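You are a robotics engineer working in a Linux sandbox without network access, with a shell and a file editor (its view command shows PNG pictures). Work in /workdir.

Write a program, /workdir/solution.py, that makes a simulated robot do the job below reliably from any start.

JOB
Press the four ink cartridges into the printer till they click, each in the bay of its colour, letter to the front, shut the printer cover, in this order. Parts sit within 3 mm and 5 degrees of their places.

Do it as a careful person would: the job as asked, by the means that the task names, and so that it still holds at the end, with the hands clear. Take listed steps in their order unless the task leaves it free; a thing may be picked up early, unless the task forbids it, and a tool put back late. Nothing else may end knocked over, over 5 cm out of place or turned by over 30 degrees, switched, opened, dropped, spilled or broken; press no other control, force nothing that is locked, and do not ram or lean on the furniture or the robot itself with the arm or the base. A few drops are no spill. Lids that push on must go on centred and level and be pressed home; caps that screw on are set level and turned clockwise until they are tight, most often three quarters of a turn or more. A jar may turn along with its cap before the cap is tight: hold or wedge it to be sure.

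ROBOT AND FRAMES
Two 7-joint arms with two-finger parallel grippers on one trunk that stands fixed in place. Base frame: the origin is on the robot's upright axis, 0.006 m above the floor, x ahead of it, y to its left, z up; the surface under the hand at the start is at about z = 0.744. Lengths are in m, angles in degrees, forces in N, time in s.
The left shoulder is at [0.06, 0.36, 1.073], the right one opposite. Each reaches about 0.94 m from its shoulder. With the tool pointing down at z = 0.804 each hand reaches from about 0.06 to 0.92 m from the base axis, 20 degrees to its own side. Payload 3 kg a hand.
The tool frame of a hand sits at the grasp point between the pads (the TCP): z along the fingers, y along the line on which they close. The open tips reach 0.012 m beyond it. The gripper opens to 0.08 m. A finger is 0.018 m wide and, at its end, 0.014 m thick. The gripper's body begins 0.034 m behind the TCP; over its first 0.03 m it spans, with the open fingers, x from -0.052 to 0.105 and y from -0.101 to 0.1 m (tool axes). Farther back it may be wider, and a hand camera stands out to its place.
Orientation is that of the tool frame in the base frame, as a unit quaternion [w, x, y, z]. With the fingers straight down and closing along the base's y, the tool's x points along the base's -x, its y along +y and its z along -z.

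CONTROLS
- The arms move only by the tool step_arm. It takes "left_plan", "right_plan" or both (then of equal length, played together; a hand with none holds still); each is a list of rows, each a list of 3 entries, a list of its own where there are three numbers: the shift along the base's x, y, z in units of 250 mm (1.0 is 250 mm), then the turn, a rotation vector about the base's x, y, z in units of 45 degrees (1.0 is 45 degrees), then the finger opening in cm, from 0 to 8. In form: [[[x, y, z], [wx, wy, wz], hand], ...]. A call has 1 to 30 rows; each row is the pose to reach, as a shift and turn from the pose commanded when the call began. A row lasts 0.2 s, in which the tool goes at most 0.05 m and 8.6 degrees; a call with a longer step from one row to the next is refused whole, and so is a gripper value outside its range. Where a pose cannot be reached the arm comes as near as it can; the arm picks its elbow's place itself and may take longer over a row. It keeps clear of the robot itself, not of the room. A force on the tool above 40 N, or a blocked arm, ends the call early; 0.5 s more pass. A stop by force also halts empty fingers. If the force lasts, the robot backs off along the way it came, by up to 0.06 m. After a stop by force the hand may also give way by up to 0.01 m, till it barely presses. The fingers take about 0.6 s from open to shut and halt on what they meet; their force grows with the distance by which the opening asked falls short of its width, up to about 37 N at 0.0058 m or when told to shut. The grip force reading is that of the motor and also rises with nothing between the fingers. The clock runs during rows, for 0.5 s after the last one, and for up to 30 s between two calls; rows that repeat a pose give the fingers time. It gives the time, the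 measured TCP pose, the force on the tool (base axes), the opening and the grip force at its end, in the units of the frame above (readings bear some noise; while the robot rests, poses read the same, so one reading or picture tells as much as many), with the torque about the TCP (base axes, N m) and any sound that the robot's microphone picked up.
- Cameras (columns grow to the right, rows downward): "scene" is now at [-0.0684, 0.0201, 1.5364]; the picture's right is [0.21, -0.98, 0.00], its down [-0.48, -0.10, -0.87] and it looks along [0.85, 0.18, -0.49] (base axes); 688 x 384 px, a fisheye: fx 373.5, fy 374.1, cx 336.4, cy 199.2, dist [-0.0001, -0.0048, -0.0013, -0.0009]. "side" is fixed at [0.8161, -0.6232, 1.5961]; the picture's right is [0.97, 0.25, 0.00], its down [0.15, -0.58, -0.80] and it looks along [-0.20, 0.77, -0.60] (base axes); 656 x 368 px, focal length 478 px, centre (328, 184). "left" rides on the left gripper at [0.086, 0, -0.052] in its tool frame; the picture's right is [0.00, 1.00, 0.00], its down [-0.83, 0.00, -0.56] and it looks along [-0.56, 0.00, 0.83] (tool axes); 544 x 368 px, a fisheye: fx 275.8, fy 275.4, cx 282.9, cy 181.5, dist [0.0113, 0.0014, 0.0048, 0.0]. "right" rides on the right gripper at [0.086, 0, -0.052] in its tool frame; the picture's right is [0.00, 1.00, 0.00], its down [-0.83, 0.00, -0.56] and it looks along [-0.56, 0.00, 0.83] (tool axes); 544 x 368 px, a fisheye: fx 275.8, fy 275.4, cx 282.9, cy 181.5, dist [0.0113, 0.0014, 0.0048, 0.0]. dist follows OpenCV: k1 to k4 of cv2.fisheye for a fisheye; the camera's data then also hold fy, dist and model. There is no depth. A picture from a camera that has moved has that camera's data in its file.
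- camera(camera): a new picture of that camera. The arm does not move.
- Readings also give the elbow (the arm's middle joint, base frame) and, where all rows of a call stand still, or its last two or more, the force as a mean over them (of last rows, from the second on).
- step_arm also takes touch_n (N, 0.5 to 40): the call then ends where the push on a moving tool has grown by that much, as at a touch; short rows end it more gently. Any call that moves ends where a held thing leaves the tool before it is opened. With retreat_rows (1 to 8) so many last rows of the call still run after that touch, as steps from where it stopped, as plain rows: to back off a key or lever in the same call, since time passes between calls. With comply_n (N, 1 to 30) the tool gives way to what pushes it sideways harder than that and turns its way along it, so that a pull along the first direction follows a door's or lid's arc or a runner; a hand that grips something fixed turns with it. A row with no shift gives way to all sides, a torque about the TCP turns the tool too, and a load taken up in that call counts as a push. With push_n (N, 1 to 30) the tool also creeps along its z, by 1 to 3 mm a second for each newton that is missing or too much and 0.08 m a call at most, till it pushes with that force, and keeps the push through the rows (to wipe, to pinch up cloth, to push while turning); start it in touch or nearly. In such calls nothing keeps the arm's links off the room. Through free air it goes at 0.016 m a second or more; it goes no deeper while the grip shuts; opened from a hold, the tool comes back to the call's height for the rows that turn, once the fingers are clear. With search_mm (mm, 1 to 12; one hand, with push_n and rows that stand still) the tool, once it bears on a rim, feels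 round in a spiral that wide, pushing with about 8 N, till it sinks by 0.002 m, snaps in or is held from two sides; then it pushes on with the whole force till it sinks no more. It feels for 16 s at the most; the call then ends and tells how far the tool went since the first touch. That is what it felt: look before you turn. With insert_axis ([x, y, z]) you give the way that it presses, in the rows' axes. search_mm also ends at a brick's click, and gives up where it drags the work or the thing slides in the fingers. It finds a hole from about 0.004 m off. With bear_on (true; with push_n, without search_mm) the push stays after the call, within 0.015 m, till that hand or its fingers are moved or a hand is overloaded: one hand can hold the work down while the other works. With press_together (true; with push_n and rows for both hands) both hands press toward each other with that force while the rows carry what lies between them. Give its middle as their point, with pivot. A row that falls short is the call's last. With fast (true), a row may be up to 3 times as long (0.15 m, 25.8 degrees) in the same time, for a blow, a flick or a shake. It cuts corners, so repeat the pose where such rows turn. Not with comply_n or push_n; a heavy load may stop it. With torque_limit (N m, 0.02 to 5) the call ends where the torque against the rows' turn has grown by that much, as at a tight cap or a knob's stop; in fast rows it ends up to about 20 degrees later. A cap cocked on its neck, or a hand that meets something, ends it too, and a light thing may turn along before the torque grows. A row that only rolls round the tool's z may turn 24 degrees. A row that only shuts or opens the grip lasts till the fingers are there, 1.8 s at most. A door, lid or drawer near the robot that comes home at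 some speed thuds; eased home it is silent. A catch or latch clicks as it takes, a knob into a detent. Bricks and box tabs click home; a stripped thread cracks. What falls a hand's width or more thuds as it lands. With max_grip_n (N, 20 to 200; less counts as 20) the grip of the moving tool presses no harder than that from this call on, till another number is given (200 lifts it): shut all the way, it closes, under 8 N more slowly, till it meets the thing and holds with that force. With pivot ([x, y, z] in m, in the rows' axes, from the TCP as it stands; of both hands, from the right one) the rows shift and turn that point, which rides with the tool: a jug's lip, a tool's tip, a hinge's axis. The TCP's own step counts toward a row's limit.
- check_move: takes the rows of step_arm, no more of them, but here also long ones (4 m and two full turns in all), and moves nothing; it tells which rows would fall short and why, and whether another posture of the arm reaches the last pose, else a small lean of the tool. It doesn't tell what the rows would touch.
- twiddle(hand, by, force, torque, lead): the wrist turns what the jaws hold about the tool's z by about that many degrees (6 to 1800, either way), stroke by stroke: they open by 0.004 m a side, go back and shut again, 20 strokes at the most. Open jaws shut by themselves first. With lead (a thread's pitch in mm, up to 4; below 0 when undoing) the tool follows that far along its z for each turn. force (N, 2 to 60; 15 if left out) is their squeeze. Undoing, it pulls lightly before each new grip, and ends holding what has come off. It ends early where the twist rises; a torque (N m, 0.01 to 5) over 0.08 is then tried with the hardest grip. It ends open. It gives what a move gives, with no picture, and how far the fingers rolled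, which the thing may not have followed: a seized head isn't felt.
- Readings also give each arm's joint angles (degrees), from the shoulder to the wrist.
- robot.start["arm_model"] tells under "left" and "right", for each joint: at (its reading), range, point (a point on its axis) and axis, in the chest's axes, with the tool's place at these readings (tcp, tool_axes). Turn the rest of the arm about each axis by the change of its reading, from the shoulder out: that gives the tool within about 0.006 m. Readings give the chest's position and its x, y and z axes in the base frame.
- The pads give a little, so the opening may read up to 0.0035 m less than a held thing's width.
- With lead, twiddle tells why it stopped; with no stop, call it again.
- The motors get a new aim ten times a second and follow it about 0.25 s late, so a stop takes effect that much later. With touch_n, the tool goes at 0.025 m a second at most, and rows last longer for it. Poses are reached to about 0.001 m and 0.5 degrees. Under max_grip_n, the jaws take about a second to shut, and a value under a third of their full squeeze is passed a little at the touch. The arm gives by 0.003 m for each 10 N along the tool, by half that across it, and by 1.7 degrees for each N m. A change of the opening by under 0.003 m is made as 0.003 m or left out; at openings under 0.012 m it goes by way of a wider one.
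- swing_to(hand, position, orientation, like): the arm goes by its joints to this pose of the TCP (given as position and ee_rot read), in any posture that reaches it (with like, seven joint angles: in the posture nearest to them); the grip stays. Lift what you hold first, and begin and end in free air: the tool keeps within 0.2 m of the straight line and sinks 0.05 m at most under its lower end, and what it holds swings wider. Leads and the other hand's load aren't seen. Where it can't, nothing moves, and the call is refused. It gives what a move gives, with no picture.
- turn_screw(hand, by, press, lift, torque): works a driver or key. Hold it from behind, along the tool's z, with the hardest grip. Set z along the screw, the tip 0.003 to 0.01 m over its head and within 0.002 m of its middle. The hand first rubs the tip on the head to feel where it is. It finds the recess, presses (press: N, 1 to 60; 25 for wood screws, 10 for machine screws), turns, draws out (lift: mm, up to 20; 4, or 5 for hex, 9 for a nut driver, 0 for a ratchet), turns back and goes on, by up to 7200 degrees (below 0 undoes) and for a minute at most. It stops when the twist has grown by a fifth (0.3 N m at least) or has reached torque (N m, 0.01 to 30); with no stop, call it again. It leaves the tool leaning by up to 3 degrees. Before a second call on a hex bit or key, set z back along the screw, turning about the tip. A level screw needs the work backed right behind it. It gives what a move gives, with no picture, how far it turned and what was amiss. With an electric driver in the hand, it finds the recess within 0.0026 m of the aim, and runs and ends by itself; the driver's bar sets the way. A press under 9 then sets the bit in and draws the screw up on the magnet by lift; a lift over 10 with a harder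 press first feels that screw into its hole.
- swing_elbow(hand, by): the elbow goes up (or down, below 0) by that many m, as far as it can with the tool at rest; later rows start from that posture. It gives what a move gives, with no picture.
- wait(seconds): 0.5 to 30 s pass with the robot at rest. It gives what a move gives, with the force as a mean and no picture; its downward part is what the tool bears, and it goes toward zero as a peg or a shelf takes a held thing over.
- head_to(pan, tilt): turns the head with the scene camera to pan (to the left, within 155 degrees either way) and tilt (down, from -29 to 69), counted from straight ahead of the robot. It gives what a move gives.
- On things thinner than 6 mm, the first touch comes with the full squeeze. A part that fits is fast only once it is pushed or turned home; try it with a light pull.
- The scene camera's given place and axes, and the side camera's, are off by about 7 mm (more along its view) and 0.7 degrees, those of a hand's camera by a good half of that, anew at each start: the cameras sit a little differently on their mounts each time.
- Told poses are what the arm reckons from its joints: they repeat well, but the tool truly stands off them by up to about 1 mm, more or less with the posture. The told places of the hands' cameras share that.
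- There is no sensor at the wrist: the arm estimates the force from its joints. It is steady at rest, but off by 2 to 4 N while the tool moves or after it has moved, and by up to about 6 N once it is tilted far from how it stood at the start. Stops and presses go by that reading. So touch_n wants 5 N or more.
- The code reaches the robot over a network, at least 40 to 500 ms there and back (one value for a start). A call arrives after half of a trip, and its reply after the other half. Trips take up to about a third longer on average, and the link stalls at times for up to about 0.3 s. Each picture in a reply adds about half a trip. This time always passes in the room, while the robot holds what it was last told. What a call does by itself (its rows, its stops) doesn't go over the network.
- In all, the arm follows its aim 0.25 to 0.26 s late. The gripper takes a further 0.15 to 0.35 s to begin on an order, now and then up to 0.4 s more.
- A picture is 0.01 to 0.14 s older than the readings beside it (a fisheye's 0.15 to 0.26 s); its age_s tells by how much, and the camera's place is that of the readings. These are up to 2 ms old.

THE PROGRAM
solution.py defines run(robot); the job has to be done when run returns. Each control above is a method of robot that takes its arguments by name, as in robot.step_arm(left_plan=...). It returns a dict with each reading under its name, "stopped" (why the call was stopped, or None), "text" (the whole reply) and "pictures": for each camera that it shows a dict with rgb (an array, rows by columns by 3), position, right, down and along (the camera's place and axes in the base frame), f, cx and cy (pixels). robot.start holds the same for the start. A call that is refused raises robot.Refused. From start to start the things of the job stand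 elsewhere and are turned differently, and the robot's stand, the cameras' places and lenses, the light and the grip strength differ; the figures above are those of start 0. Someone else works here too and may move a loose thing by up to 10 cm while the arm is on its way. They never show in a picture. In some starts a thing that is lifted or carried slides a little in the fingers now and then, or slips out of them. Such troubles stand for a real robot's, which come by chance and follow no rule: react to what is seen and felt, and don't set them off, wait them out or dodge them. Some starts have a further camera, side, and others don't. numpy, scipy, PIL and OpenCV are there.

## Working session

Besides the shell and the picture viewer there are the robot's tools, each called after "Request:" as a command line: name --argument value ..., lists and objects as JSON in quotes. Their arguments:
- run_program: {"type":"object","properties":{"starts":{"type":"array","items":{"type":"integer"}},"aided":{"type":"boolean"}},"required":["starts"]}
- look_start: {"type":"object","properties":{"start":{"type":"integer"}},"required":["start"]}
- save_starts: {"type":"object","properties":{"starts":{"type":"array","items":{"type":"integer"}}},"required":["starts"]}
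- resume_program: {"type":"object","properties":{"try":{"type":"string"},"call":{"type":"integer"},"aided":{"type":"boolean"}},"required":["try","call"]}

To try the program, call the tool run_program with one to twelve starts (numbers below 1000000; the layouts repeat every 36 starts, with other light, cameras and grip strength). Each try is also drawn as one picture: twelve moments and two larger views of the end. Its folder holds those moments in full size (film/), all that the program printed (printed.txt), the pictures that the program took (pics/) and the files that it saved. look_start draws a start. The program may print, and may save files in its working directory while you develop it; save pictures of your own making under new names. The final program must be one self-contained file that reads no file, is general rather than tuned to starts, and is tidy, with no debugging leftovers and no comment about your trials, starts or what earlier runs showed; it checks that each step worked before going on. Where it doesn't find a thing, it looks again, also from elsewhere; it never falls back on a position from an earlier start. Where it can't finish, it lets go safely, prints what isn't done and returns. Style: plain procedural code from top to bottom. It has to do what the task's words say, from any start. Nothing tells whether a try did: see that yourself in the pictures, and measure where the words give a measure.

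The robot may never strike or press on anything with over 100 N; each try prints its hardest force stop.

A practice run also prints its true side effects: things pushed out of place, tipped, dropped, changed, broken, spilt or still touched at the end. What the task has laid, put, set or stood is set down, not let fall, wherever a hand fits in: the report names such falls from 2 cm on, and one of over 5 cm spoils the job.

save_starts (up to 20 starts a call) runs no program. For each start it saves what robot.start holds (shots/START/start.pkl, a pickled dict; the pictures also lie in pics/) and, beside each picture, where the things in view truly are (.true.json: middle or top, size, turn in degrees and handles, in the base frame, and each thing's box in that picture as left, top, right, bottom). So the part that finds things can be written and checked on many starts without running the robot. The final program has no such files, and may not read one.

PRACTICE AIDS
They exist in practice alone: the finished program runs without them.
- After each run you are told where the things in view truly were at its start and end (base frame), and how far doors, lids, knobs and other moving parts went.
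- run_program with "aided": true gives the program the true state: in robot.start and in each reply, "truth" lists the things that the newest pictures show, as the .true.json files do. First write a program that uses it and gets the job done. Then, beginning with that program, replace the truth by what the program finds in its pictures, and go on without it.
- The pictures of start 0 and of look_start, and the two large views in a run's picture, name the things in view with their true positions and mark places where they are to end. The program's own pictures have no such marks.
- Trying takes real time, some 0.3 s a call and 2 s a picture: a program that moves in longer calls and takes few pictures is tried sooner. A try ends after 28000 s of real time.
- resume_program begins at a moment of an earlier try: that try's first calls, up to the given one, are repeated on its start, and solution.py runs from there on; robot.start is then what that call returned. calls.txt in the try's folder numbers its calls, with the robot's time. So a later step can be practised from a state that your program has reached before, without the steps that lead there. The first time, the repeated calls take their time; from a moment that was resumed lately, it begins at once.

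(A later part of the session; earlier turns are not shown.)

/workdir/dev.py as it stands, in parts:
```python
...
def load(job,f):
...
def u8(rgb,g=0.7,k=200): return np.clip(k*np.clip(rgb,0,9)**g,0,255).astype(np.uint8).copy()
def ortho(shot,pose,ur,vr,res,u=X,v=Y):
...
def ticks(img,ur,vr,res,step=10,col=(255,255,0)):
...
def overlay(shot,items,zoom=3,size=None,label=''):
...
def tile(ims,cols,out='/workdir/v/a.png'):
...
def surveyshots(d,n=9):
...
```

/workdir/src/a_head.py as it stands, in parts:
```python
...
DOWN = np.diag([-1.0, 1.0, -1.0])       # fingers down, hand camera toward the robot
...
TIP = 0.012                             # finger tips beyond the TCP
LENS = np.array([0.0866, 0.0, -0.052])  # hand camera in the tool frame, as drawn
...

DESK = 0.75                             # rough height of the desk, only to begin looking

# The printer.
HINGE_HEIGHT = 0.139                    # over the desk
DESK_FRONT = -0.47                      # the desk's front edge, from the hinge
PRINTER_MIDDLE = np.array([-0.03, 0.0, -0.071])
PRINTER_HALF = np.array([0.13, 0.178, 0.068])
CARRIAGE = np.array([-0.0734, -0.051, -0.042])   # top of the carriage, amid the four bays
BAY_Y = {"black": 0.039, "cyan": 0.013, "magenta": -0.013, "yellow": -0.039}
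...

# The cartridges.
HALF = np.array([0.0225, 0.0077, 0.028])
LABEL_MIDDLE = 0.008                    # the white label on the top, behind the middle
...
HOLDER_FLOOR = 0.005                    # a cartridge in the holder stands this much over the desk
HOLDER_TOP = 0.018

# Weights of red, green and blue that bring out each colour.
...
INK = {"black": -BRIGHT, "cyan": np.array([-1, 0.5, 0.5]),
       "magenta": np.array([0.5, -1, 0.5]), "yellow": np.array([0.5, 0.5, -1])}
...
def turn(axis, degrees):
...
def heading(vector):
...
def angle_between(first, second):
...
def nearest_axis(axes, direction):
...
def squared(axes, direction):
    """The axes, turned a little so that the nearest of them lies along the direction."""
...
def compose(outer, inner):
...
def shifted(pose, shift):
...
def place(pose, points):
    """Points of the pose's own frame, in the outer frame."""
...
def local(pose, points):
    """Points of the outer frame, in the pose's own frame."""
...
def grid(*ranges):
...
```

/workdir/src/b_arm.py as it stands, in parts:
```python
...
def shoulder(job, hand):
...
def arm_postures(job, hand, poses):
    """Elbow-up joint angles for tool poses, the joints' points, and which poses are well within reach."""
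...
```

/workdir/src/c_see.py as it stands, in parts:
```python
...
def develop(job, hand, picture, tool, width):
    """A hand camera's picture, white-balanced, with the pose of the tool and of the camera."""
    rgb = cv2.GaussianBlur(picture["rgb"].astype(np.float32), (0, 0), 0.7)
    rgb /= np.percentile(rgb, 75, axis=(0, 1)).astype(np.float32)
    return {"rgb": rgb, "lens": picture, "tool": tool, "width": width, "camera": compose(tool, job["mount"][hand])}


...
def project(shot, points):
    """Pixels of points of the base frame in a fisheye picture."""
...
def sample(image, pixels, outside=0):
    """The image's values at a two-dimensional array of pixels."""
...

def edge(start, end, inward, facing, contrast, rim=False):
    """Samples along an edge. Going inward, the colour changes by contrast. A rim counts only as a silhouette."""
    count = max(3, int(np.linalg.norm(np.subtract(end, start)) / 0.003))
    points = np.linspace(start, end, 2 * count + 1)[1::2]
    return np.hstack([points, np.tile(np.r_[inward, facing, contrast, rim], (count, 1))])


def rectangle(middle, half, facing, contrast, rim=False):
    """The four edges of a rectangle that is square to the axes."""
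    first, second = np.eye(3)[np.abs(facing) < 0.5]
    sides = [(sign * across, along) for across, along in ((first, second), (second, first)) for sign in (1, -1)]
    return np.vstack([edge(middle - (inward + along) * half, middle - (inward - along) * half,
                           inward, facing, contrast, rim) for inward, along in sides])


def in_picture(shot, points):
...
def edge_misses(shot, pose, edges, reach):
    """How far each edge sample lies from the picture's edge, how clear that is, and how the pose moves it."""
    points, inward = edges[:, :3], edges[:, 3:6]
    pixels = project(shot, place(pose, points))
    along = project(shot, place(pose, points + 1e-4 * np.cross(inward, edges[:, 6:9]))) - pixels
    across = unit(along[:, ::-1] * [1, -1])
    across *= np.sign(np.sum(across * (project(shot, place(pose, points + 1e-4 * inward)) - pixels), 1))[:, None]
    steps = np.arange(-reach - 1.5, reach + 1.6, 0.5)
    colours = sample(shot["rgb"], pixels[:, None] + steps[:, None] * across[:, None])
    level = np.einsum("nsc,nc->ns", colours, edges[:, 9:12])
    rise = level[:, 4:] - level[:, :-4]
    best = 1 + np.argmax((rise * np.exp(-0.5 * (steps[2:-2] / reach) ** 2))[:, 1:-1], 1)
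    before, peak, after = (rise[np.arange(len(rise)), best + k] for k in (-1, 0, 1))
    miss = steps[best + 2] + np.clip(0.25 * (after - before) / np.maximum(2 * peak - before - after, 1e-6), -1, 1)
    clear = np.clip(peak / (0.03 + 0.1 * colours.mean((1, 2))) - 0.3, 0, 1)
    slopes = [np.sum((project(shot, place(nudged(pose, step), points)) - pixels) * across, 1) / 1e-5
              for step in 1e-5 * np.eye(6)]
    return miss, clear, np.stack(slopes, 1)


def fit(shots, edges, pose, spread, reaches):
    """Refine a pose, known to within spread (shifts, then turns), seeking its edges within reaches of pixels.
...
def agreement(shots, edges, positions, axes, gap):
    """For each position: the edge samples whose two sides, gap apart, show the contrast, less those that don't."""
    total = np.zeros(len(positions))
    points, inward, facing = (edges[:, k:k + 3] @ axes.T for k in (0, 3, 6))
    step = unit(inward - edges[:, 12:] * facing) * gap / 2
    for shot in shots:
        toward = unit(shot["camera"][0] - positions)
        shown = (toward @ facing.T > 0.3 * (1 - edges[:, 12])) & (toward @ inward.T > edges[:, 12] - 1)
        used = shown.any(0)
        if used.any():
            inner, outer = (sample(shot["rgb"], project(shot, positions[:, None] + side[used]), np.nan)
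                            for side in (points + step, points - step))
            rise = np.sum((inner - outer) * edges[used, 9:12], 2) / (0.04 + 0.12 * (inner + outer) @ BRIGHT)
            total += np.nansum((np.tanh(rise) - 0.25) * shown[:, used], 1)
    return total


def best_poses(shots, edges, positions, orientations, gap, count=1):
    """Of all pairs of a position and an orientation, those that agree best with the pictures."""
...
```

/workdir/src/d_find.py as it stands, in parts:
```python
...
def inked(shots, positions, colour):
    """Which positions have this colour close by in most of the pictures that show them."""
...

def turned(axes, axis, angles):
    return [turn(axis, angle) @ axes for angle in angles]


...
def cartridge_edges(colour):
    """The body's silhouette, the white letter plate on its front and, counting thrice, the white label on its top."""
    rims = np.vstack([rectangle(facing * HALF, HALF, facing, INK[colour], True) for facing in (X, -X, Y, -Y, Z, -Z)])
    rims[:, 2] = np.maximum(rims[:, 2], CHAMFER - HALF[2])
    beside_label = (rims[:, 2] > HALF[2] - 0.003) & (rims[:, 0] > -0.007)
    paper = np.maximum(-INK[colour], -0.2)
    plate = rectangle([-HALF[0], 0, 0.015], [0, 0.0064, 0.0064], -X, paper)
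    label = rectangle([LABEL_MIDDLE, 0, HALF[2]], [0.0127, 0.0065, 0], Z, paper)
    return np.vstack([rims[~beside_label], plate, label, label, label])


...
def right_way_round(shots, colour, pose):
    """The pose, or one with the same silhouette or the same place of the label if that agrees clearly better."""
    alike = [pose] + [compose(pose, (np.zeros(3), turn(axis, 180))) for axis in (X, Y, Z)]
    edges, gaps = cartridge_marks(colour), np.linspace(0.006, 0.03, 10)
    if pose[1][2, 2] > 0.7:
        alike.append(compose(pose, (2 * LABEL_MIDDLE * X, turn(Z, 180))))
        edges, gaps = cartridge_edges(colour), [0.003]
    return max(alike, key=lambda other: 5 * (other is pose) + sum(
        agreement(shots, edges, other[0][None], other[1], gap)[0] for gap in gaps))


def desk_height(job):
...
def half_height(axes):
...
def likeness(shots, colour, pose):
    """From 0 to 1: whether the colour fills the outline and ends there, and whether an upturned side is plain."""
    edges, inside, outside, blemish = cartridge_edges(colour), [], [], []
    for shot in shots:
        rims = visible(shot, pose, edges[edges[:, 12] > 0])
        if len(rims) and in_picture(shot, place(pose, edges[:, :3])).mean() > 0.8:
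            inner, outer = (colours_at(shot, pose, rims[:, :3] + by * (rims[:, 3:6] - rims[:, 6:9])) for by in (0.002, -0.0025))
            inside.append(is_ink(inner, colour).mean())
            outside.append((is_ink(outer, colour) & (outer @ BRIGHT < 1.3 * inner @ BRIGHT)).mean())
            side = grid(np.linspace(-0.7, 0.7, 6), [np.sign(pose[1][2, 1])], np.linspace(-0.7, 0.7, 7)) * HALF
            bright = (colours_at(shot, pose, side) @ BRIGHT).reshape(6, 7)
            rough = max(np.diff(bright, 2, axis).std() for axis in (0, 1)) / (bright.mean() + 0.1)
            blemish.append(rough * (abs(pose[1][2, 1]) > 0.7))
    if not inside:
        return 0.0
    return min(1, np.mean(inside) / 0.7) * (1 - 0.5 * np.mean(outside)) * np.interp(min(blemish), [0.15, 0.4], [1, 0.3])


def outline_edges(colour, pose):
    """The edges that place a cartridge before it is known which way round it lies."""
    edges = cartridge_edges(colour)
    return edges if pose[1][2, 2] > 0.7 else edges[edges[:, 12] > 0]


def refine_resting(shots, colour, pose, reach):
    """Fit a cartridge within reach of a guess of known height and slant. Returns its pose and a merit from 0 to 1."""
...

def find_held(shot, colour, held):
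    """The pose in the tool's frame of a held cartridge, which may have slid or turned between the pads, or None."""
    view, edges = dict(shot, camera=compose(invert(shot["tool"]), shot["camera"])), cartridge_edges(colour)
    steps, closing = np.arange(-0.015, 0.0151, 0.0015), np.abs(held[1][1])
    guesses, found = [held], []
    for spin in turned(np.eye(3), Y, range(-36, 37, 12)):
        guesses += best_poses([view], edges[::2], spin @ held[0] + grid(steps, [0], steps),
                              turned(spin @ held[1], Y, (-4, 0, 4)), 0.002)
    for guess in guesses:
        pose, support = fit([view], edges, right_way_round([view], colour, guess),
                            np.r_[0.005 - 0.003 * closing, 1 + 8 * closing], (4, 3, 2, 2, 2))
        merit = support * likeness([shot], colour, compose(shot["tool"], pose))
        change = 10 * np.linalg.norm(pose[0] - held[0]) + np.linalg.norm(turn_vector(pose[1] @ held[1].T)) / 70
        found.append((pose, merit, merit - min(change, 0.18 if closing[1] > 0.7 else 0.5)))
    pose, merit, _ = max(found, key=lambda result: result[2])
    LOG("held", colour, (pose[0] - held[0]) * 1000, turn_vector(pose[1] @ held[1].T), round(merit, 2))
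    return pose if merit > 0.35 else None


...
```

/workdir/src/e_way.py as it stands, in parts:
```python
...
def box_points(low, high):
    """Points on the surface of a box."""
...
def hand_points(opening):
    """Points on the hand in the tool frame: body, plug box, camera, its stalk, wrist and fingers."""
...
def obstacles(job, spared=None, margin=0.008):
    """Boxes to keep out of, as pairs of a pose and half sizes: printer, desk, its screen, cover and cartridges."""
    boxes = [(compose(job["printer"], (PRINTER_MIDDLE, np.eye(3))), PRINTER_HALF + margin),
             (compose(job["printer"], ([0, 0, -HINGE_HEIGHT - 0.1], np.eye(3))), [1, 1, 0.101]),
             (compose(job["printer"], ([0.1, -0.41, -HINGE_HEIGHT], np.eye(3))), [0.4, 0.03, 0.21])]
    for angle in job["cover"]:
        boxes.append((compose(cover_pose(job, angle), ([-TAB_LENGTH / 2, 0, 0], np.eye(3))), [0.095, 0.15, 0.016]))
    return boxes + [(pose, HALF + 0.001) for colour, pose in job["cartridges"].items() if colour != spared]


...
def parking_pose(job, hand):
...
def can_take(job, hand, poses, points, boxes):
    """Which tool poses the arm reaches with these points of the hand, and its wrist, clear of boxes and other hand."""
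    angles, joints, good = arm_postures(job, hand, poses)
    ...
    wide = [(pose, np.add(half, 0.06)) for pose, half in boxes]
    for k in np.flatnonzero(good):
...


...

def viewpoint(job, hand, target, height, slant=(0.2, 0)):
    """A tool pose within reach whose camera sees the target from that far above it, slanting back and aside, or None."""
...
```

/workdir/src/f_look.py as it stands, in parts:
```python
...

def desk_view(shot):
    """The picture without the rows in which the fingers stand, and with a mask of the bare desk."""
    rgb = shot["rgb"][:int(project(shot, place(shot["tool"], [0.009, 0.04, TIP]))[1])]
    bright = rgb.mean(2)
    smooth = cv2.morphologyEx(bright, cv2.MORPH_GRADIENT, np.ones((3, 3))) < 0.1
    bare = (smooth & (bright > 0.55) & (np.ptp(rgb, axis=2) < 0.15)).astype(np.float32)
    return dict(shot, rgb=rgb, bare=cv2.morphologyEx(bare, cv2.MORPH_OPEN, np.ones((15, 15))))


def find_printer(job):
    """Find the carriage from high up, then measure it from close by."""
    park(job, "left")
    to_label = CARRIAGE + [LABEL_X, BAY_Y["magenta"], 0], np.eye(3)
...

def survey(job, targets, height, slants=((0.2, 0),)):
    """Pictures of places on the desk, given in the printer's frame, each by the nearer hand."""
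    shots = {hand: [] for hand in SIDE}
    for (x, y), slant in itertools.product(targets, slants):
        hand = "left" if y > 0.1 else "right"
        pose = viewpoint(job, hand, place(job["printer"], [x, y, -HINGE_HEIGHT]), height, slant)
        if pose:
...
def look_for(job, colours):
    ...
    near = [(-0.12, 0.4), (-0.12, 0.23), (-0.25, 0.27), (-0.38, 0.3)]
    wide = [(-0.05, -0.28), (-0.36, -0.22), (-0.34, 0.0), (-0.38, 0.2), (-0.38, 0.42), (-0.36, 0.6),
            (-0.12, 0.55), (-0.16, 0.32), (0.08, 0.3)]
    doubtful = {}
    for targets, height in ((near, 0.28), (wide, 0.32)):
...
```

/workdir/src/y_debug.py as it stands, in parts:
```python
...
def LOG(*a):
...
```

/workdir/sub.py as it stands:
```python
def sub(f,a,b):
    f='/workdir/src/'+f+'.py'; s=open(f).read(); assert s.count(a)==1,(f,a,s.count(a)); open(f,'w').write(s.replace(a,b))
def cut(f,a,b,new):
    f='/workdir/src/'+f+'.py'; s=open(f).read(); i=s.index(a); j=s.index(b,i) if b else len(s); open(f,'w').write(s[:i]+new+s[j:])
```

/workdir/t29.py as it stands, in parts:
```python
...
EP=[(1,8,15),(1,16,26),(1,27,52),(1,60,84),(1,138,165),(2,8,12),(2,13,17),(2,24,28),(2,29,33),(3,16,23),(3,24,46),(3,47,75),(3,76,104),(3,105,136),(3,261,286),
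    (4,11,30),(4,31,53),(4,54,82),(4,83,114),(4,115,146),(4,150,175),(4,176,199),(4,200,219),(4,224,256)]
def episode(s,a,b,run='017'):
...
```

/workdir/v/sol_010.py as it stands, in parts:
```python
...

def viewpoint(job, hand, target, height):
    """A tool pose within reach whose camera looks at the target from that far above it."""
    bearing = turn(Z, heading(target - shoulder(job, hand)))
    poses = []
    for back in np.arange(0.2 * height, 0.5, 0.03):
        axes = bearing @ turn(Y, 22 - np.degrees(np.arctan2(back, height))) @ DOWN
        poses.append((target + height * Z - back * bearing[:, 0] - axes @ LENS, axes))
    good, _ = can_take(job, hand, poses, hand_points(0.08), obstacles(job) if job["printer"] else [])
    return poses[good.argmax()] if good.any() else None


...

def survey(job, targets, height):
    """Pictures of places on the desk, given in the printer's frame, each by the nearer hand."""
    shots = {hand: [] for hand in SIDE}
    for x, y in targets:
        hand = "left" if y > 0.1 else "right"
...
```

View /workdir/v/a.png

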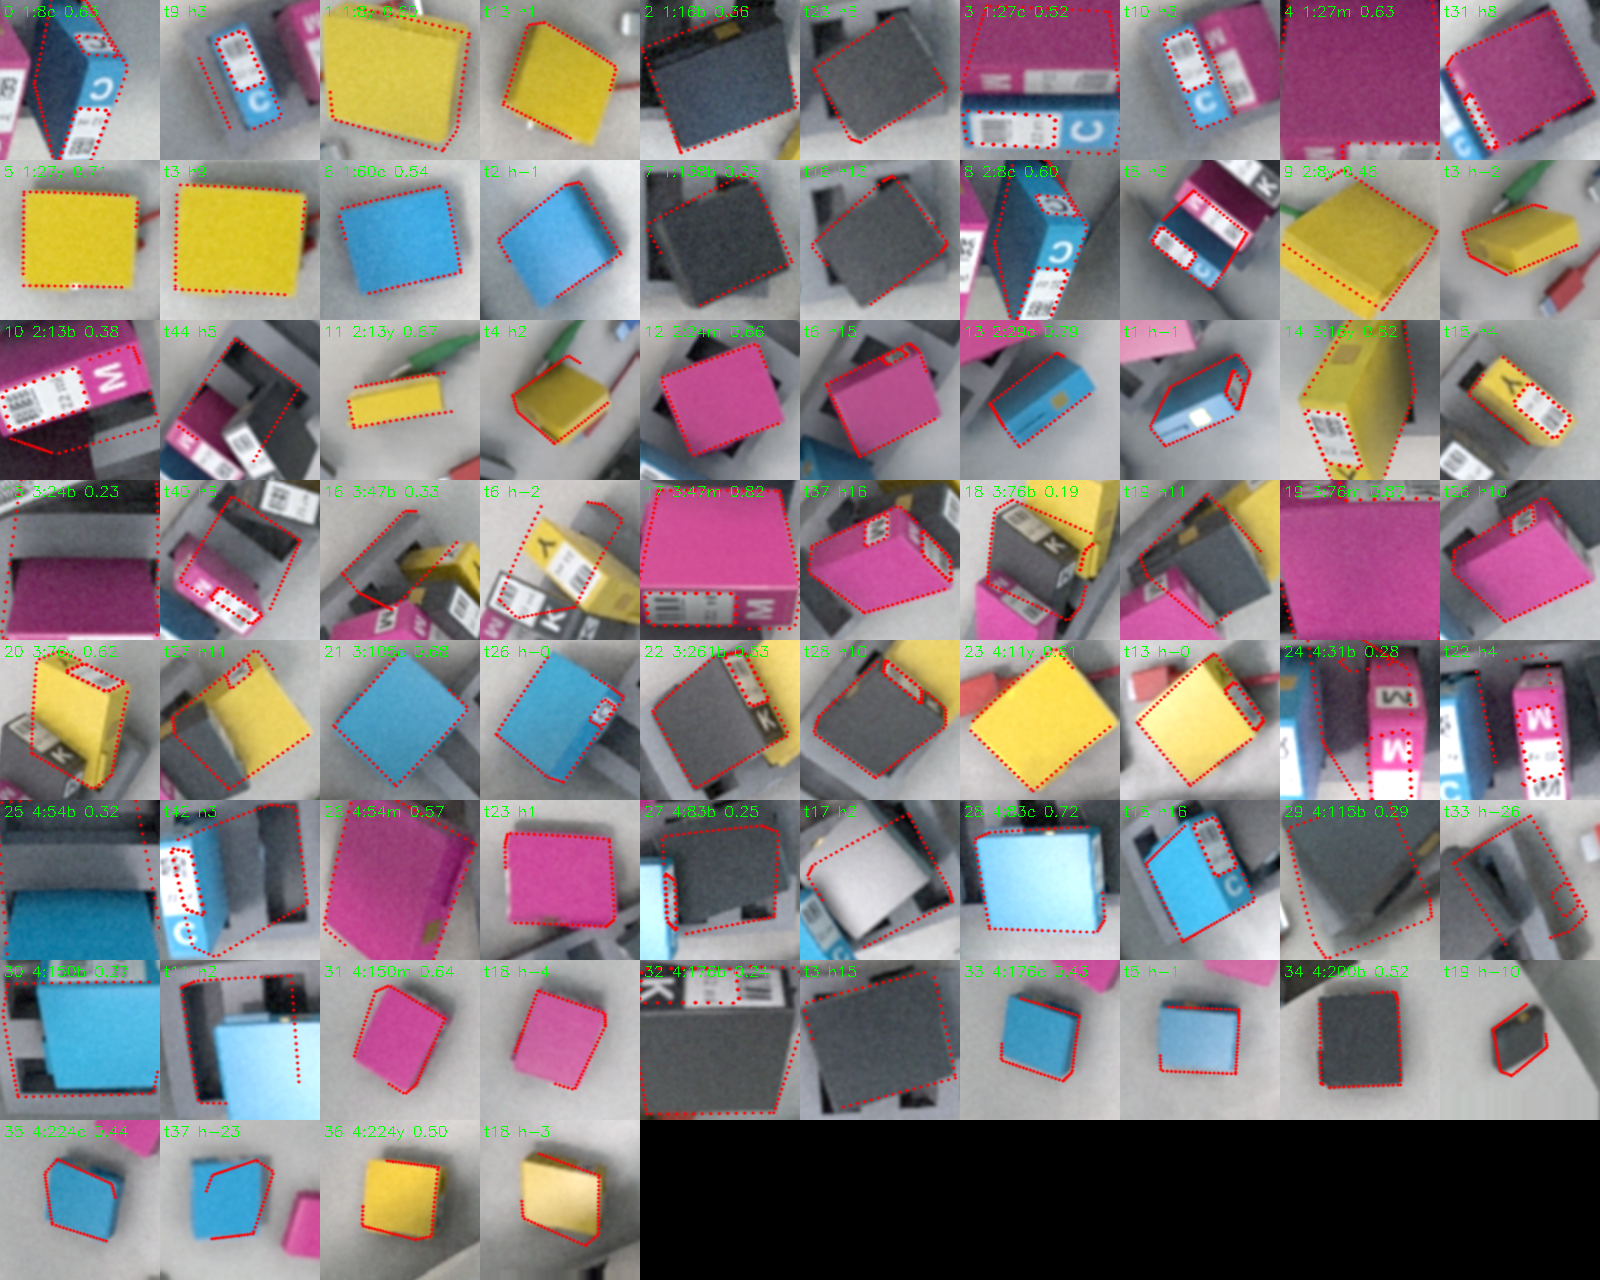

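```bash
cd /workdir
cat > t31.py <<'E'
from t29 import *
K=pickle.load(open('v/keep.pkl','rb')); ims=[]
for k in (6,31,33,36,34):
    ep,c,p=K[k]; job,shots=episode(*ep)
    use=[x for x in shots if in_picture(x,place(p,box_points(-HALF,HALF))).all()]; use=use[:3]+[min(use,key=lambda x:np.linalg.norm(x['camera'][0]-p[0]))]
    g=(np.r_[p[0][:2],desk_height(job)+HALF[1]],squared(p[1],Z))
    q,m=refine_resting(use[:3],c,g,0.008); print(k,c,round(m,2),round(likeness(use[:3],c,q),2),(q[0][2]-g[0][2]).round(4))
    for x in use:
        z=np.linalg.norm(x['camera'][0]-p[0])*13
        ims.append(overlay(x,[(q,cartridge_edges(c))],z,(300,300),f'{k} '+x['hand']+x['file'][-14:-4]))
tile(ims,4)
E
python t31.py
```

```text
6 cyan 0.52 0.97 -0.0004
31 magenta 0.48 0.93 0.0003
33 cyan 0.53 0.97 0.0011
36 yellow 0.56 0.96 -0.0006
34 black 0.65 0.97 0.0004
```

View /workdir/v/a.png

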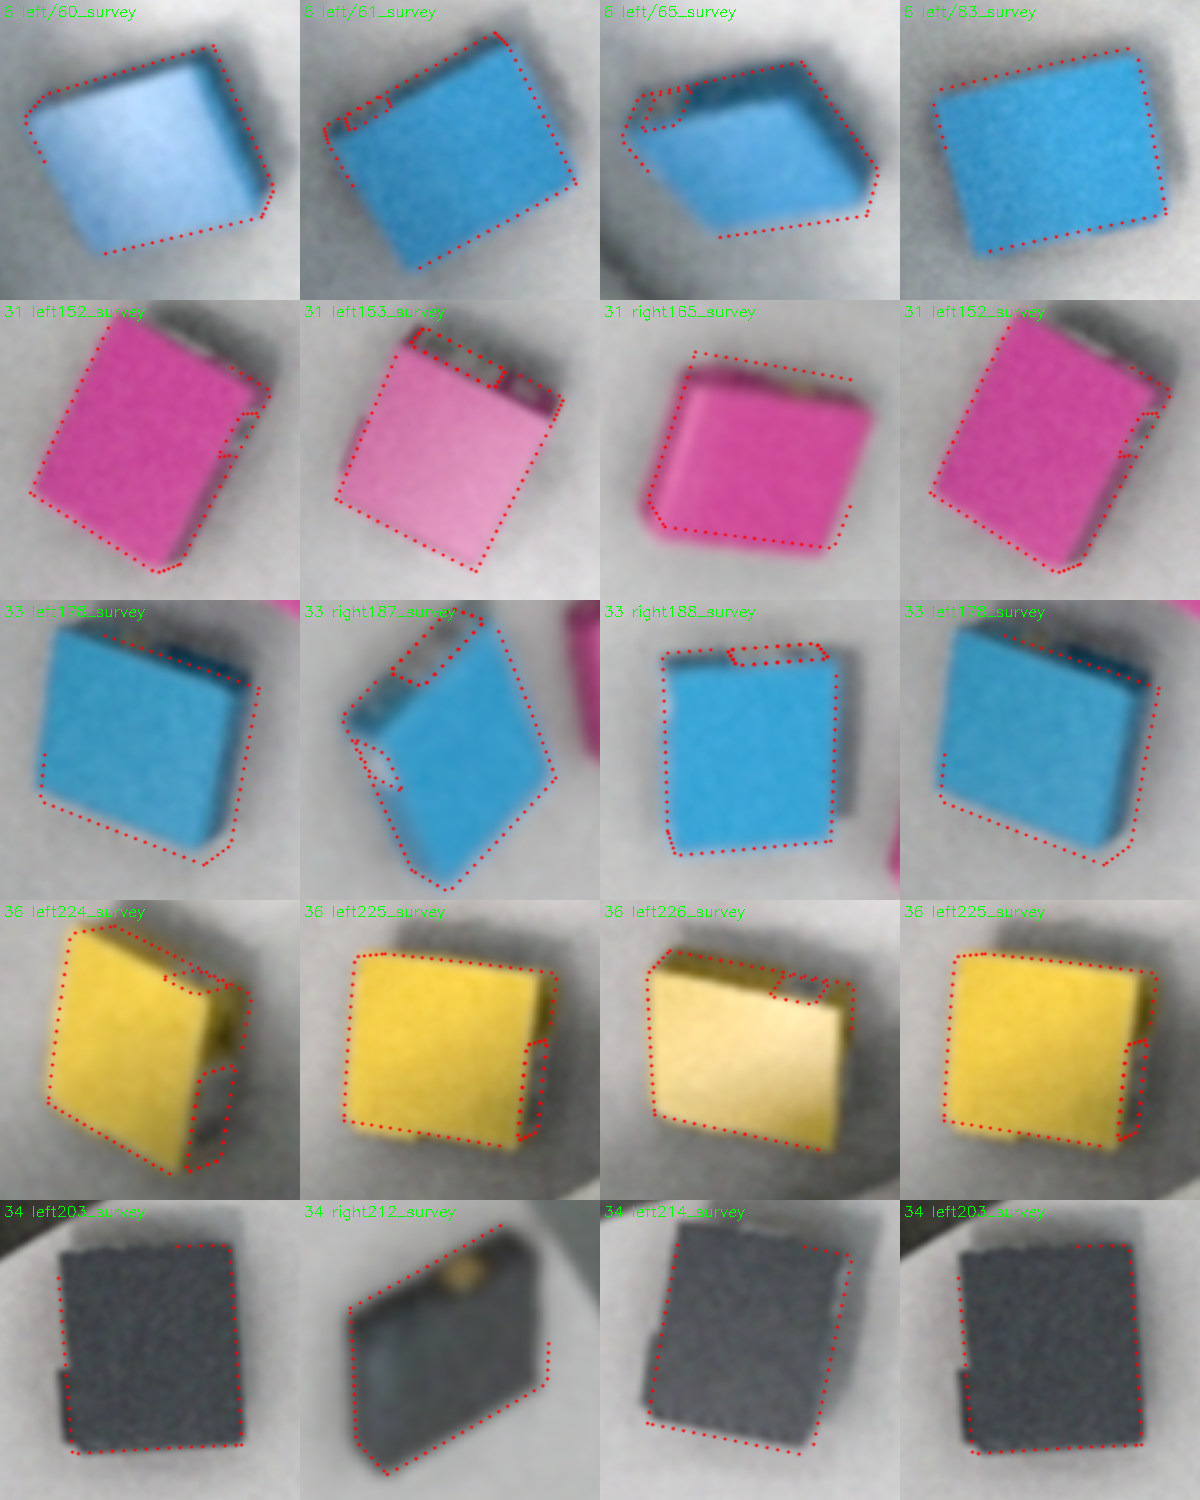

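```bash
cd /workdir && python - <<'E'
from sub import *
sub('c_see','''def edge(start, end, inward, facing, contrast, rim=False):
    """Samples along an edge. Going inward, the colour changes by contrast. A rim counts only as a silhouette."""''','''def edge(start, end, inward, facing, contrast, rim=False, either_way=False):
    """Samples along an edge, one a row. Going inward, the colour changes by contrast; a rim shows only as silhouette."""''')
sub('c_see','np.r_[inward, facing, contrast, rim]','np.r_[inward, facing, contrast, rim, either_way]')
sub('c_see','def rectangle(middle, half, facing, contrast, rim=False):','def rectangle(middle, half, facing, contrast, **kind):')
sub('c_see','inward, facing, contrast, rim) for inward','inward, facing, contrast, **kind) for inward')
sub('c_see','''    rise = level[:, 4:] - level[:, :-4]
''','''    rise = level[:, 4:] - level[:, :-4]
    rise = np.where(edges[:, [13]], np.abs(rise), rise)
''')
sub('c_see','edges[:, 12:] * facing','edges[:, [12]] * facing')
sub('c_see','''            total += np.nansum((np.tanh(rise) - 0.25) * shown[:, used], 1)
''','''            rise = np.where(edges[used, 13], np.abs(rise) - 0.3, rise)
            total += np.nansum((np.tanh(rise) - 0.25) * shown[:, used], 1)
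''')
sub('c_see','''    return {"rgb": rgb, "lens": picture, "tool": tool, "width": width, "camera": compose(tool, job["mount"][hand])}''',
'''    return {"rgb": rgb, "lens": picture, "hand": hand, "tool": tool, "width": width,
            "camera": compose(tool, job["mount"][hand])}''')
sub('d_find','INK[colour], True) for facing','INK[colour], rim=True) for facing')
sub('d_find','''def turned(axes''','''def plain(shots, positions):
    """Which positions lie amid an evenly coloured patch in some picture."""
    return np.any([sample(shot["plain"], project(shot, positions)[None])[0] > 0.5 for shot in shots], 0)


def turned(axes''')
cut('d_find','def outline_edges','def find_held','''def on_its_side(axes):
    return abs(axes[2, 1]) > 0.55


def outline_edges(colour, axes):
    """The edges that place a resting cartridge before it is known which way round it is.

    A wide face that is turned to the light stands out more than the silhouette does, unless it is black.
    """
    edges = cartridge_edges(colour)
    rims = edges[edges[:, 12] > 0]
    if on_its_side(axes):
        faces = [rectangle(side * HALF, HALF, side, INK[colour], either_way=colour == "black") for side in (Y, -Y)]
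        return np.vstack(faces + [rims] * (colour == "black"))
    return edges if axes[2, 2] > 0.7 else rims


def views_of(shots, pose):
    """The nearest pictures, all by one camera, that show most of a cartridge."""
    views = [shot for shot in shots if in_picture(shot, place(pose, grid(*[(-1, 0, 1)] * 3) * HALF)).mean() > 0.8]
    views.sort(key=lambda shot: np.linalg.norm(shot["camera"][0] - pose[0]))
    return [shot for shot in views if shot["hand"] == views[0]["hand"]][:4]


def refine_resting(shots, colour, pose, reach):
    """Fit a cartridge within reach of a guess of known height and slant. Returns its pose and a merit from 0 to 1."""
    shots, outline = views_of(shots, pose), outline_edges(colour, pose[1])
    if not shots:
        return pose, 0.0
    steps = np.linspace(-reach, reach, int(reach / 0.0008))
    pose, = best_poses(shots, outline[::2], pose[0] + grid(steps, steps, [0]),
                       turned(pose[1], Z, range(-12, 13, 4)), 0.003)
    upward = pose[1][2] ** 2
    spread = np.r_[0.006 - (0.0058 if on_its_side(pose[1]) else 0.005) * upward, 0.1 + 8 * upward]
    pixels = np.clip(0.8 / np.linalg.norm(shots[0]["camera"][0] - pose[0]), 3, 6)
    pose = right_way_round(shots, colour, fit(shots, outline, pose, spread, (pixels, 2))[0])
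    edges, worth = (outline, 0.85) if on_its_side(pose[1]) else (cartridge_edges(colour), 1)
    pose, support = fit(shots, edges, pose, spread, (pixels, 2.5, 2))
    return pose, worth * support * likeness(shots, colour, pose)


def refine_propped(shots, colour, pose):
    """The same for a cartridge that may lie on something or lean against it. Such a pose is trusted less."""
    views, outline = views_of(shots, pose), outline_edges(colour, pose[1])
    for step in (0.005, 0.004, 0.0025):
        slants = [turn(axis, 2500 * step) @ pose[1] for axis in grid(*[(-1, 0, 1)] * 3)]
        pose, = best_poses(views, outline[::2], pose[0] + 0.7 * step * grid(*[range(-2, 3)] * 3), slants, step)
    pose, _ = fit(views, outline, pose, [0.005] * 3 + [8] * 3, (3, 2, 2))
    pose, merit = refine_resting(views, colour, pose, 0.0025)
    return pose, 0.85 * merit


def find_cartridge(job, colour):
    """The likeliest pose of a cartridge anywhere on the desk or the holder, level or else propped up, and its merit."""
    spots = grid(np.arange(DESK_FRONT + 0.01, 0.2, 0.005), np.arange(-0.36, 0.7, 0.005), [-HINGE_HEIGHT])
    spots = place(job["printer"], spots[(spots[:, 0] < -0.16) | (np.abs(spots[:, 1]) > 0.18)])
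    for position in [pose[0] for pose in job["cartridges"].values()] + job["ruled out"][colour]:
        spots = spots[np.linalg.norm((spots - position)[:, :2], axis=1) > 0.014]
    shots, lying = job["shots"], turn(X, 90)

    def guesses(rests, heights, count):
        middles = np.vstack([layer[inked(shots, layer, colour) & (plain(shots, layer) | ~on_its_side(rests[0]))]
                             for layer in spots + np.outer(heights, Z)[:, None]])
        yaws = range(0, 180 if on_its_side(rests[0]) else 360, 15)
        return best_poses(shots, outline_edges(colour, rests[0])[::3], middles,
                          [axes for rest in rests for axes in turned(rest, Z, yaws)], 0.005, count)

    found = []
    for rest, trust in ((np.eye(3), 1), (lying, 1), (turn(Y, 90), 0.7), (turn(X, 180), 0.7)):
        for guess in guesses([rest], [half_height(rest) + 0.7 * HOLDER_FLOOR * (rest[2, 2] == 1)], 3):
            pose, merit = refine_resting(shots, colour, guess, 0.005)
            found.append((pose, trust * merit))
    job["dev"] = list(found)
    if all(merit < 0.62 for _, merit in found):
        slants = [turn(axis, 22) @ lying for axis in grid(range(-2, 3), range(-2, 3), [0]) if axis @ axis < 5]
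        for guess in [pose for pose, _ in found[:2]] + guesses(slants, [0.016, 0.026, 0.036], 6):
            pose, merit = refine_propped(shots, colour, guess)
            if -0.006 < pose[0][2] - half_height(pose[1]) - desk_height(job) < 0.028:
                found.append((pose, merit))
    job["dev2"] = found[len(job["dev"]):]; LOG("found", colour, *[(np.round(local(job["printer"], r[0][0]) * 1000).tolist(), r[0][1][2].round(2).tolist(), round(float(r[1]), 2)) for r in sorted(found, key=lambda r: -r[1])[:1]])
    return max(found, key=lambda result: result[1], default=(None, 0.0))


''')
sub('a_head','HOLDER_TOP = 0.018\n','')
sub('d_find','blemish.append(rough * (abs(pose[1][2, 1]) > 0.7))','blemish.append(rough * on_its_side(pose[1]))')
sub('d_find','''    if pose[1][2, 2] > 0.7:
        alike.append''','''    if pose[1][2, 2] > 0.7 and not on_its_side(pose[1]):
        alike.append''')
cut('e_way','def viewpoint',None,'''def viewpoint(job, hand, target, height):
    """A tool pose within reach whose camera looks at the target from that far above it, or None."""
    bearing = turn(Z, heading(target - shoulder(job, hand)))
    poses = []
    for back in np.arange(0.2 * height, 0.5, 0.03):
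        axes = bearing @ turn(Y, 22 - np.degrees(np.arctan2(back, height))) @ DOWN
        poses.append((target + height * Z - back * bearing[:, 0] - axes @ LENS, axes))
    good, _ = can_take(job, hand, poses, hand_points(0.08), obstacles(job) if job["printer"] else [])
    return poses[good.argmax()] if good.any() else None
''')
sub('f_look','def survey(job, targets, height, slants=((0.2, 0),)):','def survey(job, targets, height):')
sub('f_look','for (x, y), slant in itertools.product(targets, slants):','for x, y in targets:')
sub('f_look','height, slant)','height)')
cut('f_look','    doubtful = {}',None,'''    doubtful, job["shots"] = {}, []
    for targets, height in ((near, 0.28), (wide, 0.32)):
        missing = [colour for colour in reversed(colours) if colour not in job["cartridges"]]
        if missing:
            job["shots"] += survey(job, targets, height)
        for colour in missing:
            pose, merit = find_cartridge(job, colour)
            if merit > 0.34:
                (job["cartridges"] if merit > 0.5 else doubtful)[colour] = pose
    job["cartridges"] = doubtful | job["cartridges"]
''')
cut('f_look','def desk_view','def find_printer','''def desk_view(shot):
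    """The picture without the rows in which the fingers stand, with masks of the bare desk and of plain things."""
    rgb = shot["rgb"][:int(project(shot, place(shot["tool"], [0.009, 0.04, TIP]))[1])]
    bright = rgb.mean(2)
    pale = (bright > 0.55) & (np.ptp(rgb, axis=2) < 0.15)
    smooth = cv2.morphologyEx(bright, cv2.MORPH_GRADIENT, np.ones((3, 3))) < 0.1
    even = cv2.morphologyEx(cv2.blur(bright, (3, 3)), cv2.MORPH_GRADIENT, np.ones((15, 15))) < 0.04 + 0.12 * bright
    return dict(shot, rgb=rgb, plain=np.float32(even & ~pale),
                bare=cv2.morphologyEx(np.float32(smooth & pale), cv2.MORPH_OPEN, np.ones((15, 15))))


''')
E
cat > t32.py <<'E'
# near-round finder on all episodes -> v/res{part}.pkl
from t29 import *
part=int(sys.argv[1]); R={}
for ep in EP[part::2]:
    job,shots=episode(*ep); job['shots']=shots[:4]
    for c in reversed(INK):
        if c in job['seated']: continue
        t0=time.time(); p,m=find_cartridge(job,c); R[ep,c]=(p,m,job['dev']+job['dev2'],time.time()-t0)
        if m>0.5: job['cartridges'][c]=p
pickle.dump(R,open(f'v/res{part}.pkl','wb'))
E
cat > t33.py <<'E'
from t29 import *
R={**pickle.load(open('v/res0.pkl','rb')),**pickle.load(open('v/res1.pkl','rb'))}
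ims=[]; seen=[]; up=[]; cs=sys.argv[1]
for ep in EP:
    job,shots=episode(ep[0],ep[1],ep[1]+4)
    for c in INK:
        if (ep,c) not in R or c[0] not in cs: continue
        p,m,fo,t=R[ep,c]
        if p is None: print(ep,c,'none'); continue
        if p[1][2,2]>0.999 and m>0.55: up.append(round(m,2)); continue
        if any(s==ep[0] and cc==c and np.linalg.norm(q[0]-p[0])<0.003 for s,cc,q in seen): continue
        seen.append((ep[0],c,p)); use=views_of(shots[:4],p) or shots
        other=max([mm for q,mm in fo if np.linalg.norm(q[0]-p[0])>0.02]+[0])
        tilt=angle_between(nearest_axis(p[1],Z),Z); low=1000*(p[0][2]-half_height(p[1])-desk_height(job))
        im=overlay(use[0],[(p,cartridge_edges(c)),(p,outline_edges(c,p[1]))],1.7,(160,160),f'{ep[0]}:{ep[1]}{c[0]} {m:.2f}/{other:.2f}'); cv2.putText(im,f't{tilt:.0f} h{low:.0f} n{len(use)}',(3,155),0,0.5,(0,255,0),1); ims.append(im)
print(sorted(map(float,up))); print({c:round(np.mean([r[3] for (e,cc),r in R.items() if cc==c])) for c in INK}); tile(ims,10)
E
time (OMP_NUM_THREADS=1 python t32.py 0 & OMP_NUM_THREADS=1 python t32.py 1; wait); python t33.py bcmy
```

```text
[0.6, 0.62, 0.63, 0.66, 0.67, 0.68, 0.68, 0.71, 0.71, 0.72, 0.75, 0.76, 0.76, 0.76, 0.77, 0.79, 0.8, 0.8, 0.8, 0.8, 0.8, 0.81, 0.82, 0.82, 0.82, 0.84, 0.87]
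{'black': 16, 'cyan': 1, 'magenta': 2, 'yellow': 2}
real	4m3.543s
user	7m47.807s
sys	0m6.043s
```

View /workdir/v/a.png

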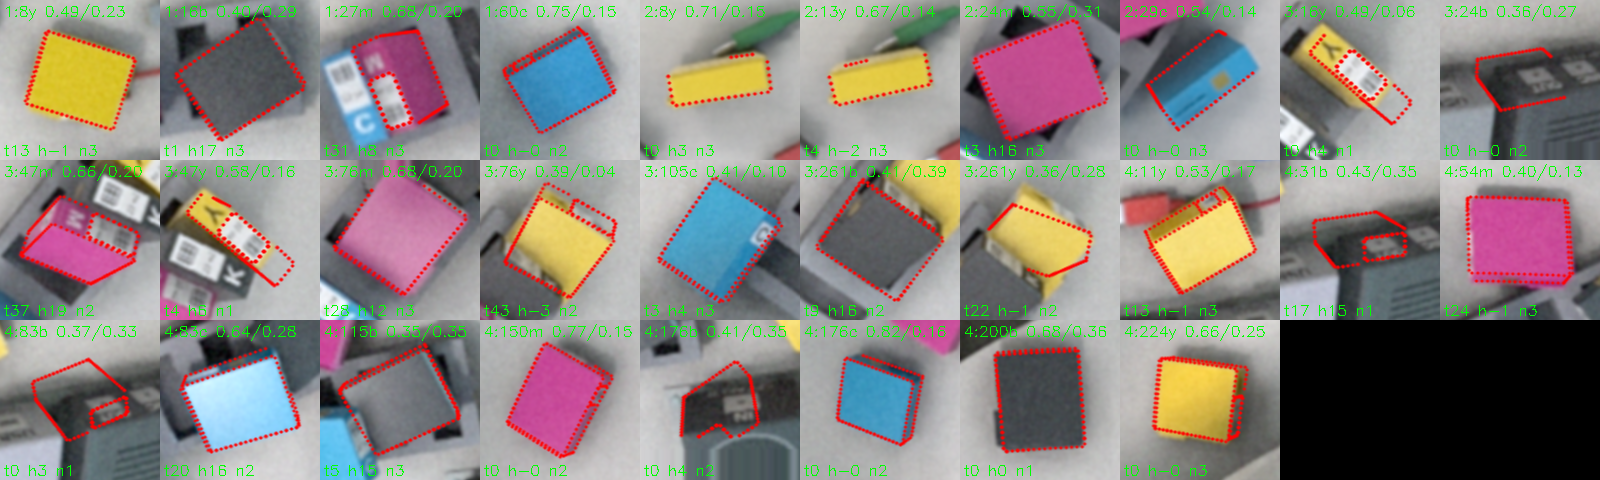

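```bash
cd /workdir && cat > t34.py <<'E'
from dev import *
ims=[]
for d in ['017_start1','017_start2','017_start3','017_start4','016_start5','016_start8','016_start27','015_start22']:
    job,shots=surveyshots('runs/'+d,3)
    sh=max(shots,key=lambda s:local(job['printer'],s['camera'][0])[1]); sh=dict(sh,rgb=develop(job,'left',sh['lens'],sh['tool'],0.08)['rgb'])
    P=compose(job['printer'],([0,0,-HINGE_HEIGHT],np.eye(3)))
    im=u8(ortho(sh,P,(0.1,0.8),(-0.3,0.2),0.002,Y,X)); ticks(im,(0.1,0.8),(-0.3,0.2),0.002,100,(255,0,0)); ims.append(im)
tile(ims,4)
E
python t34.py
```

```text
(no output)
```

View /workdir/v/a.png

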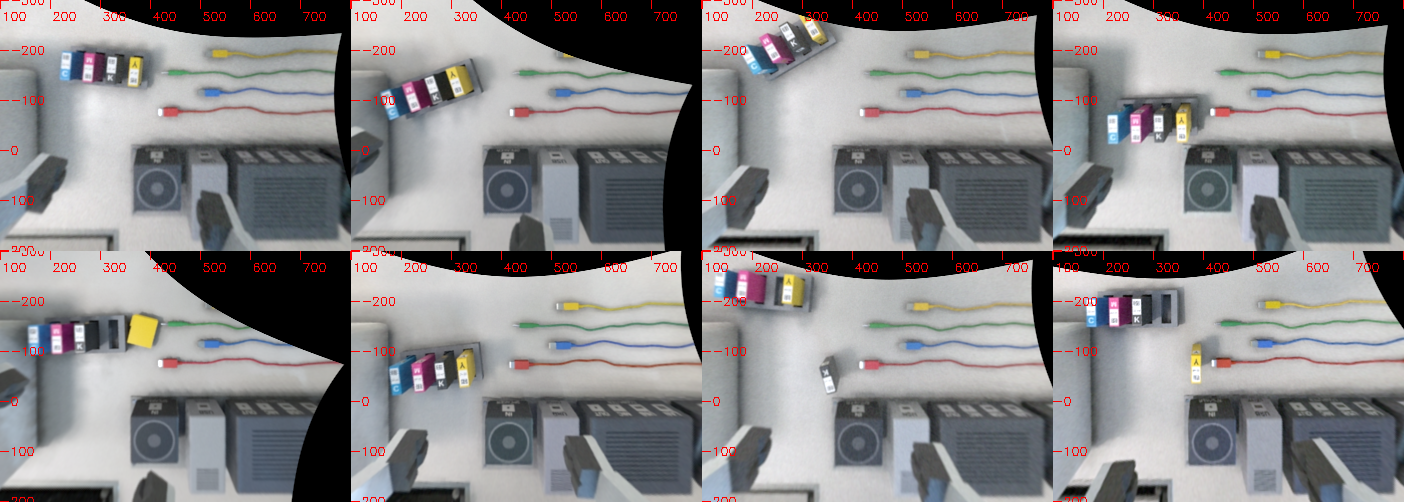

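```bash
cd /workdir && python - <<'E'
from sub import *
sub('a_head','''DESK_FRONT = -0.47                      # the desk's front edge, from the hinge
PRINTER_MIDDLE = np.array([-0.03, 0.0, -0.071])
PRINTER_HALF = np.array([0.13, 0.178, 0.068])
''','')
sub('a_head','''DESK = 0.75                             # rough height of the desk, only to begin looking

''','')
sub('a_head','''# The cartridges.
''','''# The workplace. What is fixed on the desk is given as boxes in the printer's frame: middle and half sizes.
DESK = 0.75                             # rough height, only to begin looking
DESK_FRONT = -0.47                      # from the hinge
FIXTURES = np.array([[[-0.03, 0.0, -0.071], [0.13, 0.178, 0.068]],      # the printer
                     [[0.1, -0.41, -0.039], [0.4, 0.02, 0.1]],          # the screen on its right
                     [[0.06, 0.68, -0.108], [0.065, 0.315, 0.031]]])    # the row of devices on its left

# The cartridges.
''')
cut('e_way','''    """Boxes to keep out of''','    for angle in job["cover"]','''    """Boxes to keep out of, as pairs of a pose and half sizes: fixtures, desk, cover and cartridges."""
    boxes = [(compose(job["printer"], (middle, np.eye(3))), half + margin) for middle, half in FIXTURES]
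    boxes.append((shifted(job["printer"], -(HINGE_HEIGHT + 0.1) * Z), [1, 1, 0.101]))
''')
cut('e_way','''    """Which tool poses the arm reaches with''','    wide = [','''    """Which tool poses the arm reaches with these points of the hand, and its wrist, clear of boxes and robot."""
    angles, joints, good = arm_postures(job, hand, poses)
    other_hand = shifted(parking_pose(job, "left" if hand == "right" else "right"), 0.19 * Z), [0.08, 0.12, 0.21]
    boxes = [*boxes, other_hand, ((job["chest"], np.eye(3)), [0.13, 0.42, 0.1])]
''')
sub('d_find','''    spots = place(job["printer"], spots[(spots[:, 0] < -0.16) | (np.abs(spots[:, 1]) > 0.18)])
''','''    for middle, half in FIXTURES:
        spots = spots[np.any(np.abs(spots - middle) > half + 0.012, 1)]
    spots = place(job["printer"], spots)
''')
sub('d_find','''

    A wide face that is turned to the light stands out more than the silhouette does, unless it is black.
    """''','"""')
sub('d_find','return np.vstack(faces + [rims] * (colour == "black"))','return np.vstack([rims, *faces])')
sub('d_find','''    edges, worth = (outline, 0.85) if on_its_side(pose[1]) else (cartridge_edges(colour), 1)
''','''    edges = outline if on_its_side(pose[1]) else cartridge_edges(colour)
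''')
sub('d_find','worth * support','support')
cut('d_find','        slants = [turn(axis, 22) @ lying','            pose, merit = refine_propped','''        slants = [turn(axis, 22) for axis in grid(range(-2, 3), range(-2, 3), [0]) if axis @ axis < 5]
        leans = [turn(axis, 15) for axis in (X, -X, Y, -Y, 2 * X, -2 * X)]
        for guess in guesses([slant @ lying for slant in slants], [0.016, 0.026, 0.036], 5) + guesses(leans, [0.036], 3):
''')
E
time (OMP_NUM_THREADS=1 python t32.py 0 & OMP_NUM_THREADS=1 python t32.py 1; wait); python t33.py bcmy
```

```text
[0.62, 0.63, 0.63, 0.66, 0.67, 0.68, 0.68, 0.71, 0.71, 0.72, 0.75, 0.76, 0.76, 0.76, 0.77, 0.79, 0.8, 0.8, 0.8, 0.8, 0.8, 0.81, 0.82, 0.82, 0.82, 0.84, 0.87]
{'black': 18, 'cyan': 2, 'magenta': 3, 'yellow': 4}
real	5m4.483s
user	9m41.408s
sys	0m7.273s
```

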